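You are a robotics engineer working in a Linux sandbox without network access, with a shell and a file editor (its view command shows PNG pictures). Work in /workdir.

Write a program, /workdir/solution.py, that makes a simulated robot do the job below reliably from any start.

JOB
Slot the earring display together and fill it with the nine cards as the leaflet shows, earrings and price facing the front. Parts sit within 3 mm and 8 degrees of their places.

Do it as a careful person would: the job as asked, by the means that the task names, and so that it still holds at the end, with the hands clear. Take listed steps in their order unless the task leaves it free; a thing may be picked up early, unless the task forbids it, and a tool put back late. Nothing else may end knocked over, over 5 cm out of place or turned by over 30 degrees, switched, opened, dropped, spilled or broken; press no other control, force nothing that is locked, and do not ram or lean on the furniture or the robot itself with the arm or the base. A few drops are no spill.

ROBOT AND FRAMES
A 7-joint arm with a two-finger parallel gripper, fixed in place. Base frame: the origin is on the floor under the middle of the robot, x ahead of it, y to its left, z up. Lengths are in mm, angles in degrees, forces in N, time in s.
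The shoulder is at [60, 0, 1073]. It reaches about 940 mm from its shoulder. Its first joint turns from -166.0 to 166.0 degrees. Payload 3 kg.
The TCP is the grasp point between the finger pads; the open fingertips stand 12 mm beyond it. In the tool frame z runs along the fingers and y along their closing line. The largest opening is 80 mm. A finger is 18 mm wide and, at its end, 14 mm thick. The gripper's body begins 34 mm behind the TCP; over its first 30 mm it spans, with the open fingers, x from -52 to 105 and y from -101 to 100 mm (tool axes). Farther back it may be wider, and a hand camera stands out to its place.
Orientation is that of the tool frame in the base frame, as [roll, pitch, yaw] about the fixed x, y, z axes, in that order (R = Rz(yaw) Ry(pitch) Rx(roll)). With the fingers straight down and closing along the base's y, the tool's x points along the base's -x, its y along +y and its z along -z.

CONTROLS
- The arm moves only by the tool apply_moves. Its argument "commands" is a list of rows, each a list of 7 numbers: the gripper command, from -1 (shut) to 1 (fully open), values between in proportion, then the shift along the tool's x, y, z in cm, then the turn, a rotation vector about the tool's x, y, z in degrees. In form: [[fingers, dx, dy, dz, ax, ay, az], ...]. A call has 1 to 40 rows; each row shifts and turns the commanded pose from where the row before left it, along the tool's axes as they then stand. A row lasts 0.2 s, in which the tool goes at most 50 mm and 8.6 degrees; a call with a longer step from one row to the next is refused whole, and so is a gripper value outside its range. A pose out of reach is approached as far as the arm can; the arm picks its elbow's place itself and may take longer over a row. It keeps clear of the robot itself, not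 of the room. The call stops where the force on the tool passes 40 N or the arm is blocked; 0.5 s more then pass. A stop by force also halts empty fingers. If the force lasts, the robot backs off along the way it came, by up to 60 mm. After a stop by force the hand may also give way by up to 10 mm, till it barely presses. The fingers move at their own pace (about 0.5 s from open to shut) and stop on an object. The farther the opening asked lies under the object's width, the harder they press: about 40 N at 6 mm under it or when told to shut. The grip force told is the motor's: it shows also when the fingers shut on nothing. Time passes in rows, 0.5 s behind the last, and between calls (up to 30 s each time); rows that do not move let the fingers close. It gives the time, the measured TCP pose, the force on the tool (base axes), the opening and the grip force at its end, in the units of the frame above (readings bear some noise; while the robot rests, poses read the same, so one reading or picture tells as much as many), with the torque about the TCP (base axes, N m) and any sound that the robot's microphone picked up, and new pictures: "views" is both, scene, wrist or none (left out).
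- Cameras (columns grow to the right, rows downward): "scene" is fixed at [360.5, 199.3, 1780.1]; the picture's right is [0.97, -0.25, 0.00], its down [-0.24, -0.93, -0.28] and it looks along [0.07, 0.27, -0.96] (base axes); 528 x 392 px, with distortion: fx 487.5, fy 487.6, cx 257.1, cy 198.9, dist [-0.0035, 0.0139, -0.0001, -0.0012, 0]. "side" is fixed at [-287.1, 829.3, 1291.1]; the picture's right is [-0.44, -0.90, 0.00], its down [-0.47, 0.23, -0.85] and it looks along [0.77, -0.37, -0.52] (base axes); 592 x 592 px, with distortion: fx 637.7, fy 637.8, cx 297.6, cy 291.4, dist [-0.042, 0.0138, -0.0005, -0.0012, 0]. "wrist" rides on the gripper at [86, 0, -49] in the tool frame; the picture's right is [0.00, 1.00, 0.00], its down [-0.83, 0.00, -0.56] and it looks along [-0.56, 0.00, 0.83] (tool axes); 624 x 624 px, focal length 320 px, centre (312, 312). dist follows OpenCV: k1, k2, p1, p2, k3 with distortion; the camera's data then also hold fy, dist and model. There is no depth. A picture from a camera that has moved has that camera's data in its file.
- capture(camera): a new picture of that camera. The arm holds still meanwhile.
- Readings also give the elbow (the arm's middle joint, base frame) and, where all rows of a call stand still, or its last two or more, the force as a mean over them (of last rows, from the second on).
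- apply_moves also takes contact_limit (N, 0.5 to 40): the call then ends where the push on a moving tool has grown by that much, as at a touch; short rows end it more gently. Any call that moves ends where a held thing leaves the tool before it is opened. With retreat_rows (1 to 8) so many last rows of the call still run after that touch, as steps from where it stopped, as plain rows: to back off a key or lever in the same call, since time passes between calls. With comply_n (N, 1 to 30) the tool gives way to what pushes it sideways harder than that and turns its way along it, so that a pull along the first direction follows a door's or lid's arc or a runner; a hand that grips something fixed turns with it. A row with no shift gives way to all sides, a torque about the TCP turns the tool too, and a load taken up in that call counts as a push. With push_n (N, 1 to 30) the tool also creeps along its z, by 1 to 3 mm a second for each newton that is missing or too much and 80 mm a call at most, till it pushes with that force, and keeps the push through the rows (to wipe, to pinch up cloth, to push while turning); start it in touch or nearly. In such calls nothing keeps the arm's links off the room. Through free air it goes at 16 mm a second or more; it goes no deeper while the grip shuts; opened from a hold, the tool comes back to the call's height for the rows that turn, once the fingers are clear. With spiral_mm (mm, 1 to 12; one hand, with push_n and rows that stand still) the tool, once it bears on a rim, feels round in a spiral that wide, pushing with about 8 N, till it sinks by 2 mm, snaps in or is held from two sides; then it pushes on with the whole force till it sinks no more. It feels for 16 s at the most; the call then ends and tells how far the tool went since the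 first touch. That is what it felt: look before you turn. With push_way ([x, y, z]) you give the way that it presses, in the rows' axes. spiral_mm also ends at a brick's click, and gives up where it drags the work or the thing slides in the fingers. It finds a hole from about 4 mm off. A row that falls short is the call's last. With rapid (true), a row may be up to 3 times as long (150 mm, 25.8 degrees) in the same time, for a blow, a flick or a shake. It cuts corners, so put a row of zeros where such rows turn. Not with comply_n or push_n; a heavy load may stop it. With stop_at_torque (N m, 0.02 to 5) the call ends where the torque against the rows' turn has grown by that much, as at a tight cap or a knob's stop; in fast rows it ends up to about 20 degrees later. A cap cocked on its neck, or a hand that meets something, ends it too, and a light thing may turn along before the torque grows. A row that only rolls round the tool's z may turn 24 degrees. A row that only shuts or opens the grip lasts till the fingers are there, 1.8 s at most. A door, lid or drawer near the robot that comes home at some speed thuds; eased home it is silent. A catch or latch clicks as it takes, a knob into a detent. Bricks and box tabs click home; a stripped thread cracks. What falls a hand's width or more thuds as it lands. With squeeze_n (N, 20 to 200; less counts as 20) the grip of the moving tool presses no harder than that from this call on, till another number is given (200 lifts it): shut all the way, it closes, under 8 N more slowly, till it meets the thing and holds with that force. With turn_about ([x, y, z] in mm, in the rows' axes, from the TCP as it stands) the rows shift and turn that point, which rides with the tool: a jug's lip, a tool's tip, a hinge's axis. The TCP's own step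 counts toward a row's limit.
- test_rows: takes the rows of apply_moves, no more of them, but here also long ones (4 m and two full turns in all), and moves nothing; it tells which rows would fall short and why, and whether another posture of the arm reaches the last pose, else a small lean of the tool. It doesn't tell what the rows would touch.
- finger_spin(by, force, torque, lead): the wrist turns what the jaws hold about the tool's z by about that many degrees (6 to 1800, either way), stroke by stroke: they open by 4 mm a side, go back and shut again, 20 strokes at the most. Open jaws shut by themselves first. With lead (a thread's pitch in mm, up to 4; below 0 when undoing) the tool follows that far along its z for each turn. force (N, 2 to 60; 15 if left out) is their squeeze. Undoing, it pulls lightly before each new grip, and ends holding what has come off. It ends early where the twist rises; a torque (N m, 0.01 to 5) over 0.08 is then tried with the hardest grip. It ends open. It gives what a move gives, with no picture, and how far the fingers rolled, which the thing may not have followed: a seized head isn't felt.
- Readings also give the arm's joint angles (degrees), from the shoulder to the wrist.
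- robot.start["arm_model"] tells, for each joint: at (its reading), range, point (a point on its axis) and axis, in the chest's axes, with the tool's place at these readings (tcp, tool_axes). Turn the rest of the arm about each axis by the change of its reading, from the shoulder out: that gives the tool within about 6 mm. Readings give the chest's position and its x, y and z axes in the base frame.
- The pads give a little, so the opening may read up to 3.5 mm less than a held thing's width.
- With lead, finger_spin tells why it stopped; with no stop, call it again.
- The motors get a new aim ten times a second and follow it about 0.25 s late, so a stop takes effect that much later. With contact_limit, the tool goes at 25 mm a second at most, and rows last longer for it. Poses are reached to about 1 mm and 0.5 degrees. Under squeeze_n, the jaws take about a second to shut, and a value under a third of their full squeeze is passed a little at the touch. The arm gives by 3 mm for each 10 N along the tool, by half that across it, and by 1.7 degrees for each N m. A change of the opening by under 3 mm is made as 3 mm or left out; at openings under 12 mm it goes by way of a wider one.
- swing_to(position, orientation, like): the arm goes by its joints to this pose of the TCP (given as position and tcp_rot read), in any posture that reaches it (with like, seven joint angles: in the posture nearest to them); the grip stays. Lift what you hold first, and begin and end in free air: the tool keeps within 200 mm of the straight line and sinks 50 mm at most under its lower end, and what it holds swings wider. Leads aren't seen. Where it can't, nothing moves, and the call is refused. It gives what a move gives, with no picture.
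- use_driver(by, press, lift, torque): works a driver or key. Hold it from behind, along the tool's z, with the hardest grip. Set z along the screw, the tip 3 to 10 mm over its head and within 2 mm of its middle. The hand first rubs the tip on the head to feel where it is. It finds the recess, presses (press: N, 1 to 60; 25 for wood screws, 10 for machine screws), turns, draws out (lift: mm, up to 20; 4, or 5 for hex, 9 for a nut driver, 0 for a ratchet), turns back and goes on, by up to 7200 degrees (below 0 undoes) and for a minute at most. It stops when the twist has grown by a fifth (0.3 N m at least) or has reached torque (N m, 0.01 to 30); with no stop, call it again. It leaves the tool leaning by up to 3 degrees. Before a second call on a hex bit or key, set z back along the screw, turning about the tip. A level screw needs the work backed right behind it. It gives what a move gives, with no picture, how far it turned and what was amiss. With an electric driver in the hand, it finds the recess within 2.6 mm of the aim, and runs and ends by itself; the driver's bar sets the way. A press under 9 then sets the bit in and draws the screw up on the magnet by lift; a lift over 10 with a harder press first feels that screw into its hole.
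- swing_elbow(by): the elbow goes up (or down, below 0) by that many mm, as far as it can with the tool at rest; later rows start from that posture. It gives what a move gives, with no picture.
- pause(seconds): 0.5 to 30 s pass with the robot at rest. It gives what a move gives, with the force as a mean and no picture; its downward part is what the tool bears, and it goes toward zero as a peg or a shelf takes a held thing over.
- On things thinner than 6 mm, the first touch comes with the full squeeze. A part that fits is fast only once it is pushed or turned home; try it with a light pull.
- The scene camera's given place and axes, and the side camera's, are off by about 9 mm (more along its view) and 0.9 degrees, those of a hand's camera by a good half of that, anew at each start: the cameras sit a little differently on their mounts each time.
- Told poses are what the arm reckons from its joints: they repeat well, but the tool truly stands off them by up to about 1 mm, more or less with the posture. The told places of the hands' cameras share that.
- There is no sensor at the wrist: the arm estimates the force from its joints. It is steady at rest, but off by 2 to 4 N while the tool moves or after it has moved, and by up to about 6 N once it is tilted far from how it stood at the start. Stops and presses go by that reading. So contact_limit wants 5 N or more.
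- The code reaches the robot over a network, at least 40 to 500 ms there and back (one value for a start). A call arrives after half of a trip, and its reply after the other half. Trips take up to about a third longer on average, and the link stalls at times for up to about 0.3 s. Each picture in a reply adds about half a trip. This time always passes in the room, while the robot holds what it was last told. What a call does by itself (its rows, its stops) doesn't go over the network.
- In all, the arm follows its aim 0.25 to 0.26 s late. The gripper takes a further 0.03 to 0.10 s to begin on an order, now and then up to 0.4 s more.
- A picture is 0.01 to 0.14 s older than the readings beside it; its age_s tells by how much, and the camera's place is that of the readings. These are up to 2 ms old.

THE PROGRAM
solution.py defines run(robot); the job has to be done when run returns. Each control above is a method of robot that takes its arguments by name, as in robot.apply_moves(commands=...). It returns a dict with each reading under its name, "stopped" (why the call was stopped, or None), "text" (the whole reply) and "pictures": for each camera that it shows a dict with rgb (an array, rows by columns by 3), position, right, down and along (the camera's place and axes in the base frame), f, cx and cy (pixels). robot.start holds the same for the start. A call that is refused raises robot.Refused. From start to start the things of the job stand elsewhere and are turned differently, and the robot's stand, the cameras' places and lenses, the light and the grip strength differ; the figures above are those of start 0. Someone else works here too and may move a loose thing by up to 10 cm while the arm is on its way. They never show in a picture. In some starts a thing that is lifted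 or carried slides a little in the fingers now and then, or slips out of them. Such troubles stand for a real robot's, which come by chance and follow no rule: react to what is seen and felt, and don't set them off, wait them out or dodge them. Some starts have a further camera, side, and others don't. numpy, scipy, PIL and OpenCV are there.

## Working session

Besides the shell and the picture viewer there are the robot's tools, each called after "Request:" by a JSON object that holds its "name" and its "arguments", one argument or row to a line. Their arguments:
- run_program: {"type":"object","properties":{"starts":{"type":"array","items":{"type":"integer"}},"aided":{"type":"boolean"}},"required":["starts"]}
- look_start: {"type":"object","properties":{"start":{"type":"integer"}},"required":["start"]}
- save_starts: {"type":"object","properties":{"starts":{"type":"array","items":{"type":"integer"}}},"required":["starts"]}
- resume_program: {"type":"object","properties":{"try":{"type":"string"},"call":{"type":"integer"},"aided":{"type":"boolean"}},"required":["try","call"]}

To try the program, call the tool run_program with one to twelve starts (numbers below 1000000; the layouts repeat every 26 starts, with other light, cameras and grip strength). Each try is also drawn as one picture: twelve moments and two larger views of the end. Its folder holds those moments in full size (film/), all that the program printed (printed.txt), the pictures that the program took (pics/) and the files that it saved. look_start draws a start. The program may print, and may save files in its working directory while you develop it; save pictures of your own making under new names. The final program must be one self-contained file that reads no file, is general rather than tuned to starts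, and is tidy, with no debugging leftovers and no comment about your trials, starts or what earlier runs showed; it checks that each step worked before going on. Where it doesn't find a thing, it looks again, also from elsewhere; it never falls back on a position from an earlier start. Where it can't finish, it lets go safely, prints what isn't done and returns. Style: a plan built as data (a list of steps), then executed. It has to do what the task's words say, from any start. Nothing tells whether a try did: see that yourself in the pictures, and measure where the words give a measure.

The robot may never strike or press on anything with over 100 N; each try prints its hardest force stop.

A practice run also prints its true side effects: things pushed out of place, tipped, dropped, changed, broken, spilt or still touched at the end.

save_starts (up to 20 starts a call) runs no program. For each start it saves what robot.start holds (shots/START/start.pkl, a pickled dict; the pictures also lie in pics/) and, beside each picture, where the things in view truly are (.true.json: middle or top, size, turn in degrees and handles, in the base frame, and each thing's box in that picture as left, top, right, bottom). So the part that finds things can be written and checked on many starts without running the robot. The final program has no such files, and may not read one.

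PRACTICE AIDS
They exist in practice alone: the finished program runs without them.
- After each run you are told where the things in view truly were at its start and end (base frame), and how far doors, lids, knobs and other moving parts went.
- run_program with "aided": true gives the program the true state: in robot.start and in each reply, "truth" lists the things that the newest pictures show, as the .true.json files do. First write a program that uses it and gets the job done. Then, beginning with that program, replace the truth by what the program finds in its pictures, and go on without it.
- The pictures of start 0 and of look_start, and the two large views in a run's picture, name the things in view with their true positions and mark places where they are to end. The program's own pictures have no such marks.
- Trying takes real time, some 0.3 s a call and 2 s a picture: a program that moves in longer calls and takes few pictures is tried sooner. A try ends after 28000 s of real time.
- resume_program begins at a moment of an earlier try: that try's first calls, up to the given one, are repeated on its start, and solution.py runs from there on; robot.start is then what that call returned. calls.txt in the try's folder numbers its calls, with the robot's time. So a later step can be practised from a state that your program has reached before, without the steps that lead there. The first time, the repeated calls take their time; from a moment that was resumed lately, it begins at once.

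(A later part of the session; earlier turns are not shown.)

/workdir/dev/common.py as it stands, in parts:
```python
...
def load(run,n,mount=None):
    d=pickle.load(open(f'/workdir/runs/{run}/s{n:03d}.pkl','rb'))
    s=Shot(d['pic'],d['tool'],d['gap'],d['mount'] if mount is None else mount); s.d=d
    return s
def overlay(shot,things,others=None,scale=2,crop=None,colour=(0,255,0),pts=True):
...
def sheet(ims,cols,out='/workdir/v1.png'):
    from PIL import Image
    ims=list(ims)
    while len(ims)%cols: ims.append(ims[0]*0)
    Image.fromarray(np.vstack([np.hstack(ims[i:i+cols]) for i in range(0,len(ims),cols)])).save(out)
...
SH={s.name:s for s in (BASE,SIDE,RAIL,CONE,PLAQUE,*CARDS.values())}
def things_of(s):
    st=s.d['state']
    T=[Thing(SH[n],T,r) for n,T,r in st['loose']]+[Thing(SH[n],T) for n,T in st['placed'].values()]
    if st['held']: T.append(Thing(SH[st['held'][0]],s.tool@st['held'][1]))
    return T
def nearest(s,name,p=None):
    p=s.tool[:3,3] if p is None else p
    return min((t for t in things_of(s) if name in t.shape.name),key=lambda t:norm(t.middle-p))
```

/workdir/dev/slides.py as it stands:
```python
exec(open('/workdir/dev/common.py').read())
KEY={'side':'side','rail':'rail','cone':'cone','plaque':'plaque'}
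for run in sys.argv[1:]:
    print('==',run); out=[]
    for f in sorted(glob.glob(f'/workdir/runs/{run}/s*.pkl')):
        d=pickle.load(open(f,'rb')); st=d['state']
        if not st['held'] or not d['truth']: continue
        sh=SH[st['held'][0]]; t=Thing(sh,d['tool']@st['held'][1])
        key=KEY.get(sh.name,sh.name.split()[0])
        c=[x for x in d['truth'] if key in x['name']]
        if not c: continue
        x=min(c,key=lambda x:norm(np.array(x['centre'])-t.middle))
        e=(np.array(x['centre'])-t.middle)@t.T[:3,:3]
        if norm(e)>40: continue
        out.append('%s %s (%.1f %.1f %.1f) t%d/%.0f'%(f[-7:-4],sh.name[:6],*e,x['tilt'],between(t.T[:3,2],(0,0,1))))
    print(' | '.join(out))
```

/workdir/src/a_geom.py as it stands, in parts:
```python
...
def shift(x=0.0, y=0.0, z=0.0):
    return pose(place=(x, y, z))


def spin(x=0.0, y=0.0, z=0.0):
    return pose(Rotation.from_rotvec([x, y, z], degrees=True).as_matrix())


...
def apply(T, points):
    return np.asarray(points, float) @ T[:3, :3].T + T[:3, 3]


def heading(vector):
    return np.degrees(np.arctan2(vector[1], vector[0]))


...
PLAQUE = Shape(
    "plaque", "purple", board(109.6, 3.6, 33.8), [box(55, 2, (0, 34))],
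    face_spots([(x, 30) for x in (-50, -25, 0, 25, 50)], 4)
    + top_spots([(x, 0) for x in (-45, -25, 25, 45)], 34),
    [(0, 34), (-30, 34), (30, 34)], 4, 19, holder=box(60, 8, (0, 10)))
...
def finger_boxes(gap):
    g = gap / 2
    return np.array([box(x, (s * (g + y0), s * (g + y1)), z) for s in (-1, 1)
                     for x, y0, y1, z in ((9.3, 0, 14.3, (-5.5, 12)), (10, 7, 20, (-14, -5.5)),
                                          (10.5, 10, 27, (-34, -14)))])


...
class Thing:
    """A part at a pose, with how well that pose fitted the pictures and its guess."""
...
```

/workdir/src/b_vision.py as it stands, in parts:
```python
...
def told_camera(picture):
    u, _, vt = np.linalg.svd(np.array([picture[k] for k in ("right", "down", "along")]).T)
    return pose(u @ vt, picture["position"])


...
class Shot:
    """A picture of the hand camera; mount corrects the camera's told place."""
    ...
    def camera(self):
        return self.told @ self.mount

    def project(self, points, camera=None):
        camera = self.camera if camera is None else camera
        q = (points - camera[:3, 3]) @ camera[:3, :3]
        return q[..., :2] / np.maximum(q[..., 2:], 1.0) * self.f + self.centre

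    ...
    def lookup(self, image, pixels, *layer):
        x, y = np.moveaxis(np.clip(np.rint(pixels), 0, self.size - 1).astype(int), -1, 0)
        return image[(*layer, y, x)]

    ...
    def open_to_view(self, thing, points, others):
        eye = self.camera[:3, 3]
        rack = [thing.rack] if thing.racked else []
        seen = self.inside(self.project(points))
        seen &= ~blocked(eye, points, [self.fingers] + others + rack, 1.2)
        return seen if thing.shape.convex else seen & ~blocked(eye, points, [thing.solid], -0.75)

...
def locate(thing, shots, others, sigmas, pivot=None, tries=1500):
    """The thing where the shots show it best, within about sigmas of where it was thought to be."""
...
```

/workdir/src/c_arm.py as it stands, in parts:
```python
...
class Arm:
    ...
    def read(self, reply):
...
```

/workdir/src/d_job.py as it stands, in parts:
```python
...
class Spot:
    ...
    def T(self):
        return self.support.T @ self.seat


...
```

```bash
cd /workdir && grep -H "slipped\|slid in" runs/*/log.txt | cut -c1-140; ./lg.sh 017_start29 "black card of the middle row" | cut -c1-900; python3 dev/slides.py 017_start29 | tr '|' '\n' | awk '$1>=160' | tr '\n' '|'; echo; ./lg.sh 017_start48 all | cut -c1-1500
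```

```text
runs/013_start17/log.txt:[s82 c463] MISHAP the part slipped out of the fingers
runs/013_start2/log.txt:[s18 c79] MISHAP the part slipped out of the fingers
runs/013_start2/log.txt:[s28 c136] MISHAP the part slipped out of the fingers
runs/013_start2/log.txt:[s31 c148] MISHAP the part slipped out of the fingers
runs/017_start29/log.txt:[s165 c825] MISHAP the teal card slid in the fingers
runs/017_start29/log.txt:[s177 c879] MISHAP the black card slipped out of the fingers
runs/017_start48/log.txt:[s17 c59] MISHAP the side slid in the fingers
[s174 c863] == black card of the middle row grasp (-0.5 0.0 72.0) 7.01 [s176 c867] look (350.5 93.6 -0.1) (0.7 -0.1 -0.6) 0.96 grip 0.80 (-0.7 -0.4 0.1) [s177 c878] in hand (0.5 0.4 -0.7) (-0.2 -0.3 -0.1) 0.51 0.51    reply: stopped in row 13: the held thing left the tool; the commanded pose is now the measured one ["t: 1552.2\nposition: [606.8, 458.8, 990.7]\ntcp_rot: [-177.7, -5.6, -45.1]\nwrist_force: [-1.7, -0.5, 0.7]\nft_torque: [-0.04, -0.43, 0.0]\nfinger_gap: 0.0\ngrasp_force: 27.6\njoint angles: [28.7, 33.0, 15.9, 85.2, -16.1, 61.1, -85.5]\nelbow: [259.1, 133.9, 1294.8]\njoints allow a turn about the tool's z of: [220.0, -130.0]\nchest position: [0.1, 0.1, 1072.9]\nchest axes: [[1.0, -0.0001, 0.0], [0.0001, 1.0, 0.0], [0.0, 0.0, 1.0]]\nheard: thud\nstopped in row 13: the held thing left the tool; the commanded pose is now the measured one"] gap 0.00 F (-1.7 -0.5 0.7) [s177 c879] 
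Not done: black card of the middle row, pink card of the top row, teal card of the top row, black card of the top row
== 017_start29| 160 pink c (0.9 -1.7 -1.3) t6/5 | 161 pink c (1.2 -1.4 -0.4) t0/0 | 165 teal c (1.1 -1.3 -0.7) t6/6 | 166 teal c (0.8 -1.4 4.1) t0/0 | 172 teal c (1.2 -1.7 -1.1) t5/5 | 173 teal c (0.2 -1.2 -0.2) t0/0 | 177 black  (0.6 -1.5 -0.4) t6/6|
first 0.99 base (713.2 28.7 758.9) (0.0 0.0 -90.1) 0.95 (0.0 1.8 -3.3)
[s9 c20] == left side grasp (44.0 -0.0 84.0) 0.03 [s11 c24] look (-275.8 49.7 -0.6) (-0.1 0.0 0.3) 0.94 grip 5.60 (0.3 0.7 -0.8) [s12 c35] in hand (-0.3 -1.5 0.4) (-0.6 0.1 -0.2) 0.94 0.95 [s13 c37] in hand (0.5 0.6 0.6) (-0.5 -0.2 -0.3) 0.93 0.95 track (-0.2 0.2 0.5) (-0.1 0.0 -0.0) 1.00 in (0.1 0.1 0.1) (-0.1 -0.0 -0.1) [s14 c49] look (-90.2 14.8 3.7) (0.0 0.0 0.2) 0.91 check 0.63 0.15 0.91
[s14 c49] == right side grasp (30.5 -0.0 74.0) 4.99 [s16 c53] look (-275.5 94.4 -0.5) (-0.4 -0.0 -0.0) 0.89 grip 5.90 (0.0 -0.0 -0.3) [s17 c59] in hand (-1.6 1.3 -11.0) (0.7 0.6 0.9) 0.67 0.78 [s17 c59] MISHAP the side slid in the fingers [s18 c61] in hand (0.2 1.3 -13.1) (0.3 -0.2 1.1) 0.92 0.87 track (0.0 -0.0 0.0) (0.0 0.0 -0.0) 0.00 in (-0.2 0.9 10.3) (0.2 0.3 0.1)    reply: stopped in row 3: the held thing left the tool; the commanded pose is now the measured one [] gap 0.00 F (-0.4 -0.2 0.0) track (0.0 -0.3 0.3) (-0.0 -0.1 0.0) 0.99 search (-245.9 95.1) 4 (-281.2 107.9 46.2) 0.22 search (450.0 -50.0) 4 (522.8 -51.1 36.9) 0.28 search (450.0 60.0) 4 (477.6 128.7 37.4) 0.21 search (270.0 -30.0) 4 (249.5 -124.0 46.7) 0.19 search (-270.0 -30.0) 4 (-239.4 91.1 46.2) 0.28 search (0.0 -60.0) 4 (-88.2 -140.9 46.1) 0.37 search (-450.0 -20.0) 4 (-497.6 40.4 37.0) 0.22 [s51 c135] MISHAP no side can be found track (0.1 -0.1 0.3) (-0.0 -0.0 0.0) 0.99 search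 (-486.6 -85.3) 4 (-593.4 -149.6 36.5) 0.31 search (450.0 -50.0) 4 (470.8 -68.9 36.8) 0.24 search (450.0 60.0) 4 (477.5 132.8 36.7) 0.20 search (270.0 -30.0) 4 (306.3 -124.2 46.1) 0.21 search (-270.0 -30.0) 4 (-240.3 91.1 45.8) 0.26 search (0.0 -60.0) 4 (90.4 -132.0 45.9) 0.38 search (-450.0 -20.0) 4 (-480.9 23.2 36.8) 0.22 [s84 c204] MISHAP no side can be found track (0.2 -0.1 0.3) (0.0 -0.0 0.0) 0.99 search (-486.7 -84.9) 4 (-606.4 -147.6 36.6) 0.29 search (450.0 -50.0) 4 (533.3 -131.8 36.3) 0.25 search (450.0 60.0) 4 (478.7 155.
Not done: right side, front rail, middle rail, top rail, left cone, right cone, plaque, pink card of the front row, teal card of the front row, black card of the front row, pink card of the middle row
```

```bash
cd /workdir && python3 dev/slides.py 017_start48 | cut -c1-400; cat > dev/z1.py <<'E'
exec(open('/workdir/dev/common.py').read())
ims=[]
for run,n,name in (('017_start29',165,'held'),('017_start48',17,'held'),('017_start36',78,'plaque'),('017_start30',125,'plaque')):
    s=load(run,n); T=things_of(s); t=T[-1] if name=='held' else nearest(s,name)
    ims.append(overlay(s,[t],[o.solid for o in T if norm(o.T-t.T)>1e-6],2,(t.middle,160)))
sheet(ims,2)
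E
python3 dev/z1.py; ./lg.sh 017_start36 plaque | cut -c1-900
```

```text
== 017_start48
012 side (-1.0 0.5 1.2) t1/0 | 013 side (-1.3 0.3 0.5) t1/0 | 017 side (-0.9 -0.8 -24.0) t0/0 | 018 side (-2.1 0.4 -12.8) t1/0
[s73 c328] == plaque search (450.0 -50.0) 4 (0.0 0.0 16.9) 0.00 search (450.0 60.0) 4 (0.0 0.0 16.9) 0.00 search (270.0 -30.0) 4 (275.0 -55.1 16.6) 0.91 grasp (0.0 -0.0 40.0) 0.59 [s87 c358] look (275.0 -54.4 -0.2) (1.1 0.0 0.1) 1.00 grip 2.90 (0.3 0.2 -0.8) [s88 c365] in hand (-0.0 0.3 -0.1) (1.3 -0.2 0.1) 0.98 0.98 [s89 c367] in hand (-0.1 0.5 0.2) (-0.1 -0.2 -0.0) 1.00 1.00 track (0.2 0.1 -0.0) (0.0 0.0 0.1) 1.00 in (0.3 -0.1 0.1) (0.2 0.1 -0.0) [s90 c376] look (-1.3 -67.1 4.5) (1.3 -0.3 -0.3) 0.63 [s91 c379] look (-0.6 -67.2 5.8) (2.4 -1.2 -0.7) 0.71 [s92 c382] look (-0.1 -67.4 4.2) (0.6 -0.2 -0.1) 0.61 [s93 c385] look (-0.1 -67.3 4.4) (0.9 -0.1 -0.1) 0.57 check 0.80 0.93 0.57 search (450.0 -50.0) 4 (-0.0 0.0 16.9) 0.00 search (450.0 60.0) 4 (-0.0 0.0 16.9) 0.00 search (270.0 -30.0) 4 (-0.0 0.0 16.9) 0.00 search (-270.0 -30.0) 4 (-0.0 0.0 16.9) 0.00 search (0.0 -60.0) 4 (-0.0 0.0 16.
Not done: plaque, pink card of the front row, teal card of the front row, black card of the front row, pink card of the middle row, teal card of the middle row, black card of the middle row, pink cardTraceback (most recent call last):
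  File "/workdir/dev/z1.py", line 4, in <module>
    s=load(run,n); T=things_of(s); t=T[-1] if name=='held' else nearest(s,name)
                                                                ~~~~~~~^^^^^^^^
  File "<string>", line 51, in nearest
ValueError: min() iterable argument is empty
```

View /workdir/v1.png

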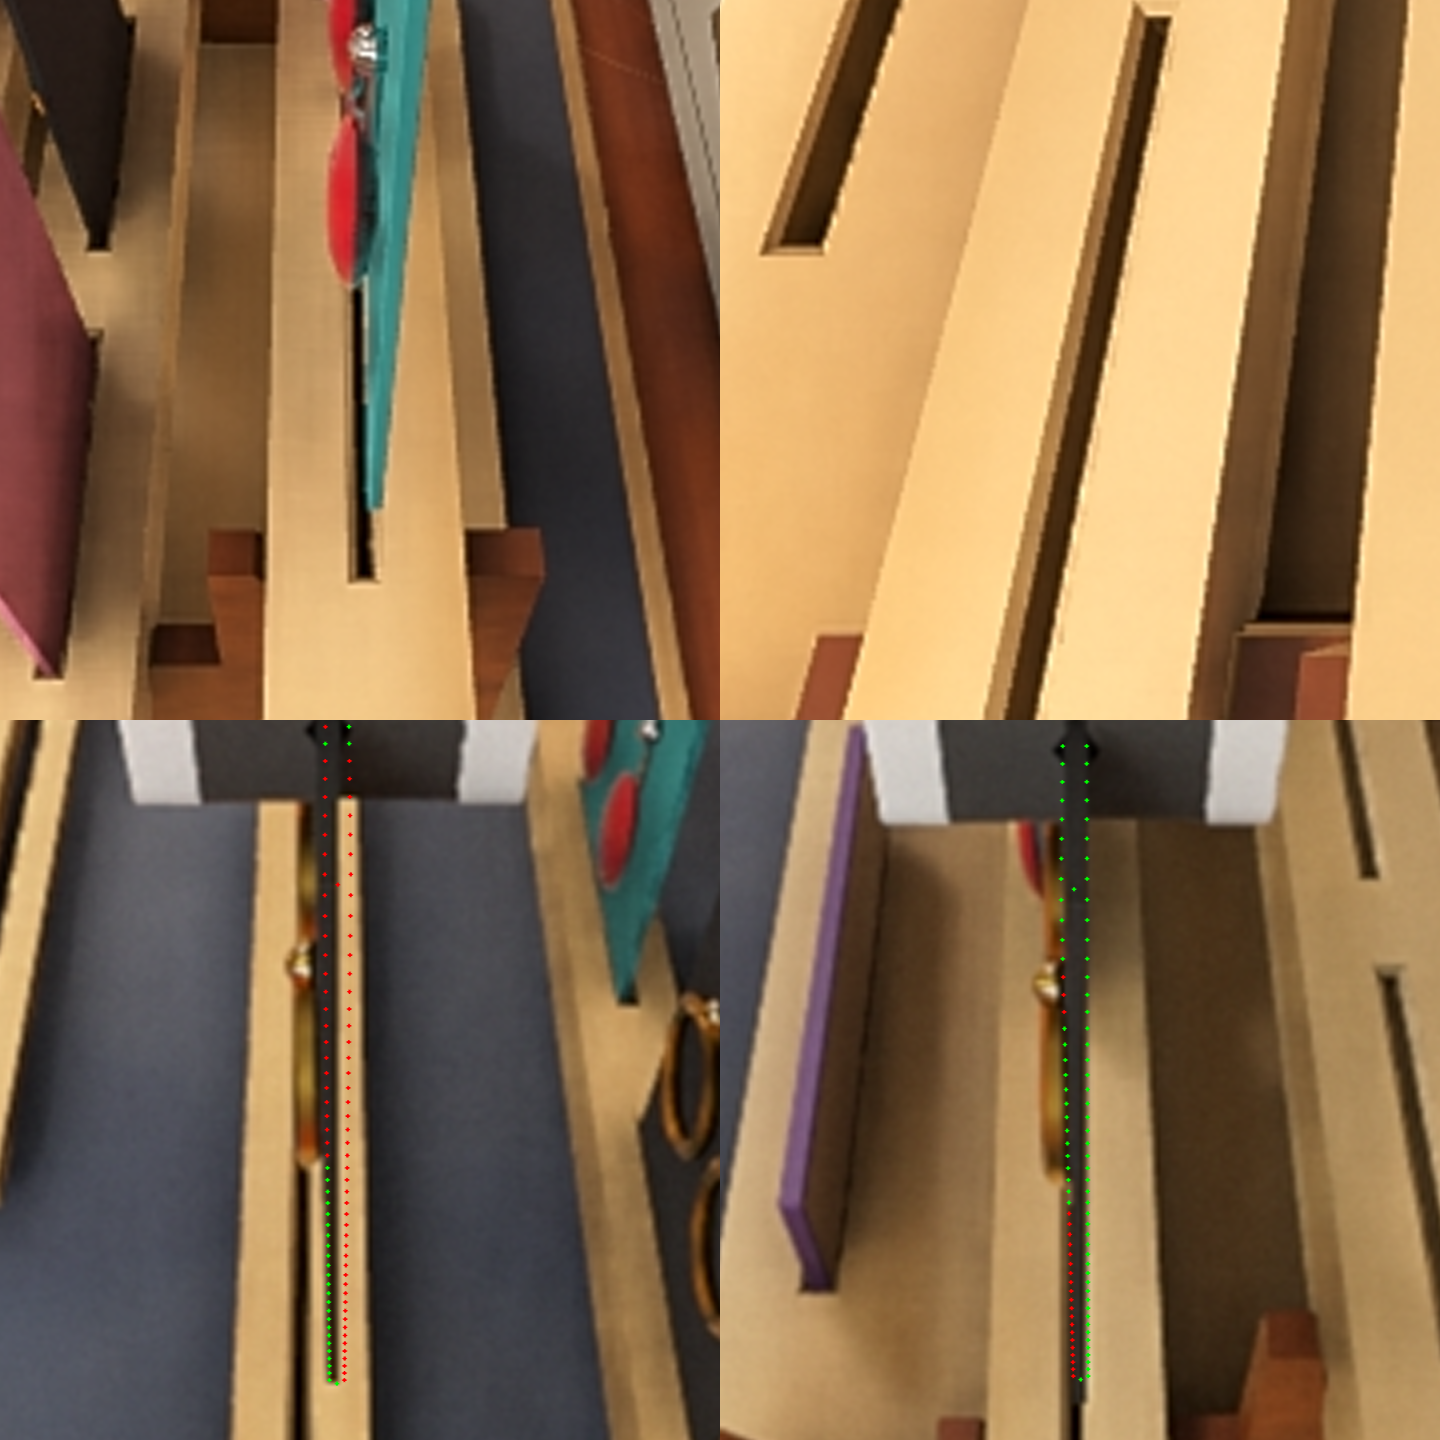

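```bash
cd /workdir && sed -i "s/('017_start36',78,'plaque')/('017_start36',90,'plaque')/; s/2,(t.middle,160)/2,(t.middle,130)/" dev/z1.py && python3 dev/z1.py && echo ok
```

```text
ok
```

View /workdir/v1.png

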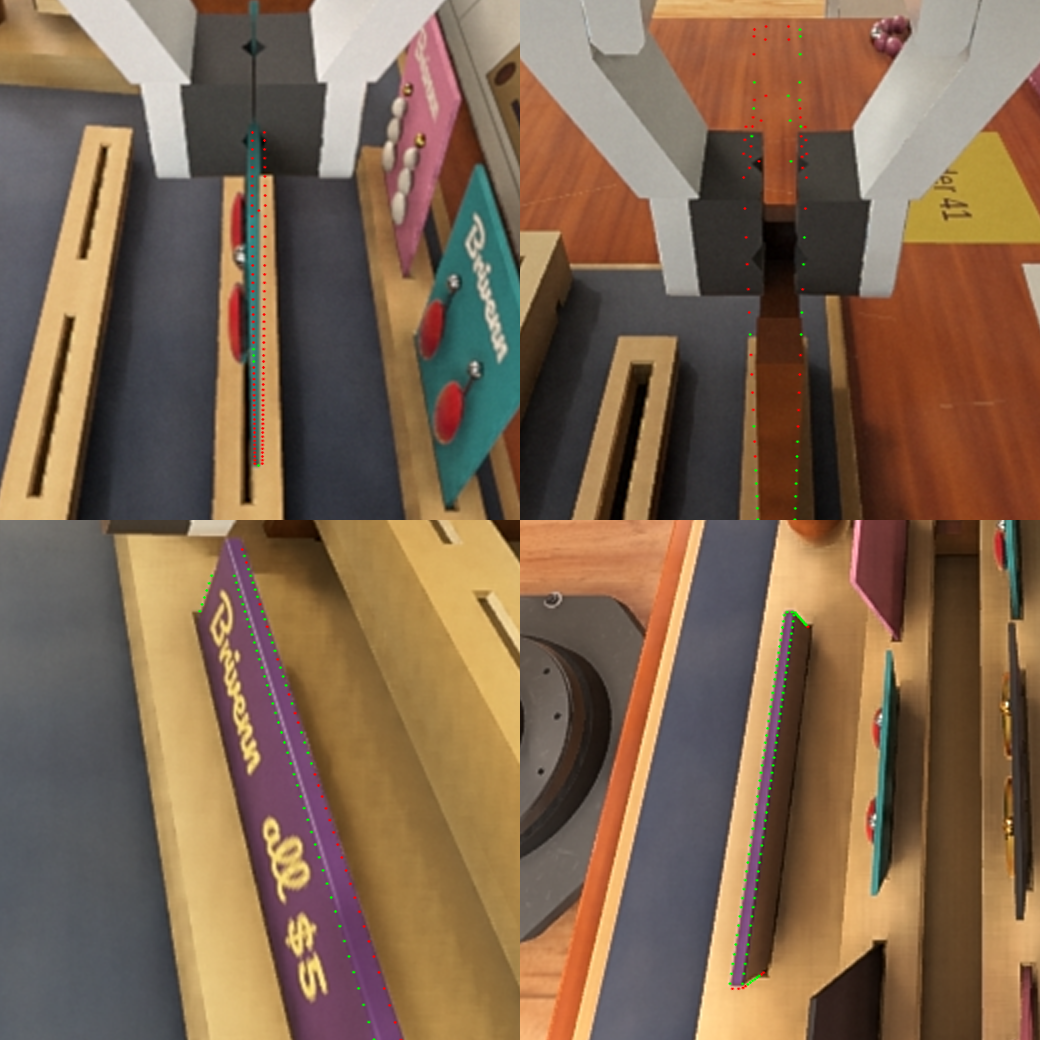

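```bash
cd /workdir && ./lg.sh 017_start34 "right side" | cut -c1-1100; ./lg.sh 017_start36 "right side" | cut -c1-800; ./lg.sh 017_start29 "right side" | cut -c1-1300; cat > dev/col.py <<'E'
exec(open('/workdir/dev/common.py').read())
from collections import defaultdict
for run in sorted(glob.glob('/workdir/runs/01[137]_*')):
    H=defaultdict(list)
    for f in sorted(glob.glob(run+'/s*.pkl'))[7:130:2]:
        d=pickle.load(open(f,'rb'))
        s=Shot.__new__(Shot); p=d['pic']; s.rgb,s.f=p['rgb'],320.; s.centre=np.array([311.5,311.5]); s.size=np.array([624,624]); s.told,s.mount=told_camera(p),d['mount']; s.fingers=(d['tool'],finger_boxes(d['gap'])); s.d=d
        try: T=things_of(s)
        except Exception: continue
        hsv=None
        for t in T:
            if t.shape is not PLAQUE: continue
            if hsv is None: hsv=cv2.cvtColor(cv2.GaussianBlur(s.rgb.astype(np.float32)/255,(0,0),.8),cv2.COLOR_RGB2HSV)
            P=apply(t.T,t.shape.spots[:,0]); sight=s.camera[:3,3]-P
            ok=(sight*(t.shape.spots[:,1]@t.T[:3,:3].T)).sum(1)>.15*norm(sight,axis=1)
            ok&=s.open_to_view(t,P,[o.solid for o in T if o is not t])
            for n,v in zip(t.shape.spots[ok,1],s.lookup(hsv,s.project(P[ok]))):
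                H['top' if n[2] else 'front' if n[1]<0 else 'back'].append(((v[0]-180)%360+180,v[1]*100,v[2]*100))
    if H: print(run[14:],*[k+' '+' '.join('%d-%d'%tuple(np.percentile(np.array(H[k])[:,i],(20,85))) for i in range(3))+' |' for k in sorted(H)])
E
python3 dev/col.py
```

```text
[s13 c39] == right side grasp (30.0 -0.0 74.0) 0.28 [s15 c43] look (-275.4 94.3 -0.3) (-0.3 0.1 -0.0) 0.88 grip 6.10 (0.2 1.3 -0.3) [s16 c51] in hand (-0.4 -0.4 0.7) (-0.1 -0.1 -0.1) 0.82 0.82 [s17 c53] in hand (-0.1 -0.4 2.7) (-0.0 -0.1 -0.1) 0.90 0.87 track (0.2 0.2 0.3) (-0.0 0.0 0.0) 0.99 in (-0.1 -0.3 11.8) (0.0 0.2 0.1) track (-0.1 0.1 0.2) (0.0 0.0 -0.0) 1.00 in (0.2 -0.1 12.6) (-0.4 -0.0 0.2) track (-0.1 0.2 0.2) (0.1 -0.0 0.0) 1.00 in (-4.9 -5.0 -1.7) (0.4 -0.3 -1.9) [s20 c74] look (92.3 13.3 5.8) (0.7 -0.4 0.2) 0.90 check 3.56 0.87 0.90 grasp (30.0 0.0 74.0) 0.84 [s22 c78] look (93.8 10.7 3.8) (-0.6 0.4 -0.9) 0.92 grip 6.10 (-0.1 -0.2 1.1) [s23 c85] in hand (0.5 0.7 0.9) (0.0 -0.5 -0.2) 0.86 0.85 [s24 c87] in hand (0.2 0.2 1.6) (-0.1 -0.0 0.1) 0.87 0.89 track (3.5 -3.8 0.9) (-0.0 -0.0 -0.5) 1.00 in (0.5 -0.9 3.2) (-0.1 -0.0 0.0) track (0.4 0.5 0.2) (-0.0 0.0 0.0) 0.99 in (1.2 -0.1 13.1) (0.3 0.1 0.0) track (-0.3 -0.9 1.1) (-0.0 -0.0 -0.1) 1.00 in (0.7 -0.1 -1.0) (-0.3 0.2 0.1) [s27 c119] look (89.8 15.7 3.7) (0.1 0.0 0.0) 0.98 check 0.52 0.09 0.98
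Not done: middle rail, top rail, left cone, right cone, plaque, pink card of the front row, teal card of the front row, black card of the front row, pink card of the middle row, teal card of the middl
[s14 c41] == right side grasp (30.0 -0.0 74.0) 0.15 [s16 c46] look (-274.9 95.0 -0.3) (-0.1 0.0 -0.1) 0.91 grip 6.00 (0.1 0.4 0.1) [s17 c52] in hand (-0.2 -0.1 0.3) (0.1 -0.1 0.1) 0.83 0.86 [s18 c54] in hand (-0.6 0.8 -0.7) (0.4 0.2 0.3) 0.73 0.78 track (0.0 -0.5 0.2) (-0.0 0.0 0.0) 1.00 in (0.8 -0.6 7.7) (-0.0 -0.2 -0.2) track (-0.1 -0.1 0.2) (0.0 0.0 -0.0) 1.00 in (0.0 0.2 9.6) (-0.1 0.2 -0.3) track (0.1 0.2 0.6) (0.1 -0.1 0.1) 0.97 in (-0.8 -0.8 -1.2) (-0.2 -0.1 0.2) [s21 c83] look (89.4 14.8 3.4) (0.2 -0.1 -0.0) 0.93 check 1.03 0.25 0.93
Not done: plaque, pink card of the front row, teal card of the front row, black card of the front row, pink card of the middle row, teal card of the middle row, black card of the middle row, pink card
[s13 c43] == right side grasp (46.5 -0.0 83.4) 24.99 [s15 c47] look (-275.0 95.0 -0.0) (0.4 -0.1 -0.1) 0.86 grip 5.90 (0.6 0.1 0.5) [s16 c54] in hand (0.2 -1.3 -1.1) (-0.2 -0.2 -1.6) 0.99 0.91 [s17 c56] in hand (0.1 -0.1 0.8) (0.0 -0.1 -0.1) 1.00 1.00 track (0.0 0.0 0.0) (0.0 0.0 -0.0) 0.00 in (0.1 1.2 -0.7) (0.0 0.1 -0.5) stopover (-274.9 50.6 0.2) (0.0 0.0 1.0) grasp (30.0 -0.0 74.0) 0.00 [s19 c68] look (-274.3 50.0 0.4) (0.3 -0.0 0.5) 0.90 grip 5.90 (-0.2 0.2 0.1) [s20 c74] in hand (-0.1 0.5 -0.8) (-0.1 0.1 0.0) 0.89 0.89 [s21 c76] in hand (0.3 -1.2 -0.7) (0.0 -0.0 0.0) 0.88 0.88 track (0.4 -0.3 -0.2) (0.1 -0.1 0.1) 0.97 in (-0.3 -0.4 7.4) (-0.0 -0.1 -0.0) track (-0.3 0.1 -0.1) (0.0 -0.1 -0.0) 0.96 in (0.7 -0.3 9.0) (-0.0 -0.1 -0.0) track (0.2 -0.0 -0.2) (0.1 -0.1 -0.0) 0.96 in (-0.2 -0.1 -0.8) (-0.0 0.0 0.0) [s24 c99] look (89.8 15.4 3.1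) (0.2 -0.3 0.0) 0.92 check 0.90 0.32 0.92
Not done: black card of the middle row, pink card of the top row, teal card of the top row, black card of the top row
011_start1 back 383-385 47-50 32-39 | front 281-300 35-44 51-60 | top 282-296 31-44 53-67 |
011_start11 front 285-309 33-47 43-48 | top 283-324 33-44 37-48 |
013_start10 back 319-355 30-34 24-31 | front 278-297 37-50 42-49 | top 280-302 35-45 50-58 |
013_start11 back 378-384 47-52 22-25 | front 285-293 38-43 41-43 | top 284-307 32-43 38-49 |
013_start17 back 386-389 47-51 25-39 | front 280-314 30-45 49-56 | top 282-373 28-44 41-59 |
013_start2 back 314-389 21-45 30-41 | front 274-281 41-48 48-58 | top 272-292 24-43 50-73 |
013_start22 front 296-336 31-42 50-60 | top 290-293 37-43 56-63 |
017_start29 front 290-332 36-47 38-47 | top 291-302 33-42 41-49 |
017_start30 back 364-379 41-54 27-32 | front 295-327 36-48 37-54 | top 299-320 35-43 43-49 |
017_start34 front 301-337 31-33 46-51 | top 283-283 41-41 53-53 |
017_start36 front 308-353 32-40 42-57 | top 299-305 38-42 45-52 |
017_start43 back 341-351 29-32 29-31 | front 288-316 34-45 52-58 | top 288-314 33-43 49-68 |
017_start48 back 338-347 33-34 33-34 | front 301-337 32-46 38-54 | top 291-320 34-44 46-53 |
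```

```bash
cd /workdir && cat > dev/t10.py <<'E'
exec(open('/workdir/dev/common.py').read())
KEY={'side':'side','rail':'rail','cone':'cone','plaque':'plaque'}
SZ=float(sys.argv[1]); out={}
for run in sorted(glob.glob('/workdir/runs/01[37]_*')):
    last=None
    for f in sorted(glob.glob(f'{run}/s*.pkl')):
        d=pickle.load(open(f,'rb')); st=d['state']
        if not st['held'] or not d.get('truth'): last=None; continue
        sh=SH[st['held'][0]]
        last=(last or 0)+1
        if last>2 or 'card' in sh.name: continue
        t=Thing(sh,d['tool']@st['held'][1])
        c=[x for x in d['truth'] if KEY[sh.name] in x['name']]
        if not c: continue
        x=min(c,key=lambda x:norm(np.array(x['centre'])-t.middle)); e=np.array(x['centre'])-t.middle
        if norm(e)>30: continue
        s=Shot(d['pic'],d['tool'],d['gap'],d['mount']); tool=d['tool']
        pads=shift(*apply(tool,(0,0,6)))@spin(z=heading(np.cross(tool[:3,1],(0,0,1))))
        seen=locate(t,[s],[],(0.4,0.6,SZ,2,0.5,0.8),pads)
        r=(np.array(x['centre'])-seen.middle)@pads[:3,:3]
        out.setdefault(sh.name,[]).append((*r,e[2],seen.quality))
        if abs(r[2])>2.2 or abs(e[2])>2.5 or seen.quality<.6: print(run[14:],f[-7:-4],sh.name,'before %.1f'%e[2],'after',r,'%.2f'%seen.quality)
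for k,v in out.items(): v=np.array(v); print(k,len(v),v.mean(0),v.std(0))
E
python3 dev/t10.py 11
```

```text
013_start11 032 plaque before -2.0 after [ 4.03 -0.43 -2.27] 0.89
013_start17 034 rail before -2.6 after [ 1.05 -1.23 -0.64] 0.94
013_start2 019 rail before -25.9 after [-0.4  -0.54 -0.7 ] 1.00
013_start3 013 side before -15.1 after [ 3.02 -1.13 -2.  ] 0.93
013_start3 014 side before -14.0 after [ 3.96 -1.43  0.09] 0.90
017_start29 055 rail before -3.5 after [-0.68 -0.91 -0.58] 0.91
017_start29 081 plaque before -3.3 after [-0.17 -0.8  -0.69] 0.98
017_start30 052 plaque before -4.3 after [ 0.01  0.06 -0.06] 1.00
017_start34 017 side before -0.2 after [-0.49  1.3  -2.88] 0.90
017_start34 023 side before -0.6 after [-0.43 -0.79 -2.59] 0.86
017_start34 024 side before -1.7 after [-0.09 -0.89 -3.35] 0.87
017_start48 017 side before -24.0 after [0.85 0.57 0.14] 0.90
017_start48 018 side before -12.7 after [ 2.11 -1.41  0.41] 0.91
side 41 [ 0.07 -0.11 -0.16 -1.65  0.91] [1.11 0.75 1.05 5.11 0.05]
rail 80 [-0.53 -0.01 -0.23 -0.88  0.9 ] [0.89 0.63 0.54 2.93 0.09]
cone 16 [-0.38 -0.38  0.08  0.07  0.92] [0.95 0.68 0.5  0.55 0.09]
plaque 15 [ 0.02 -0.37 -0.02 -0.69  0.96] [1.24 0.6  0.9  1.51 0.04]
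```

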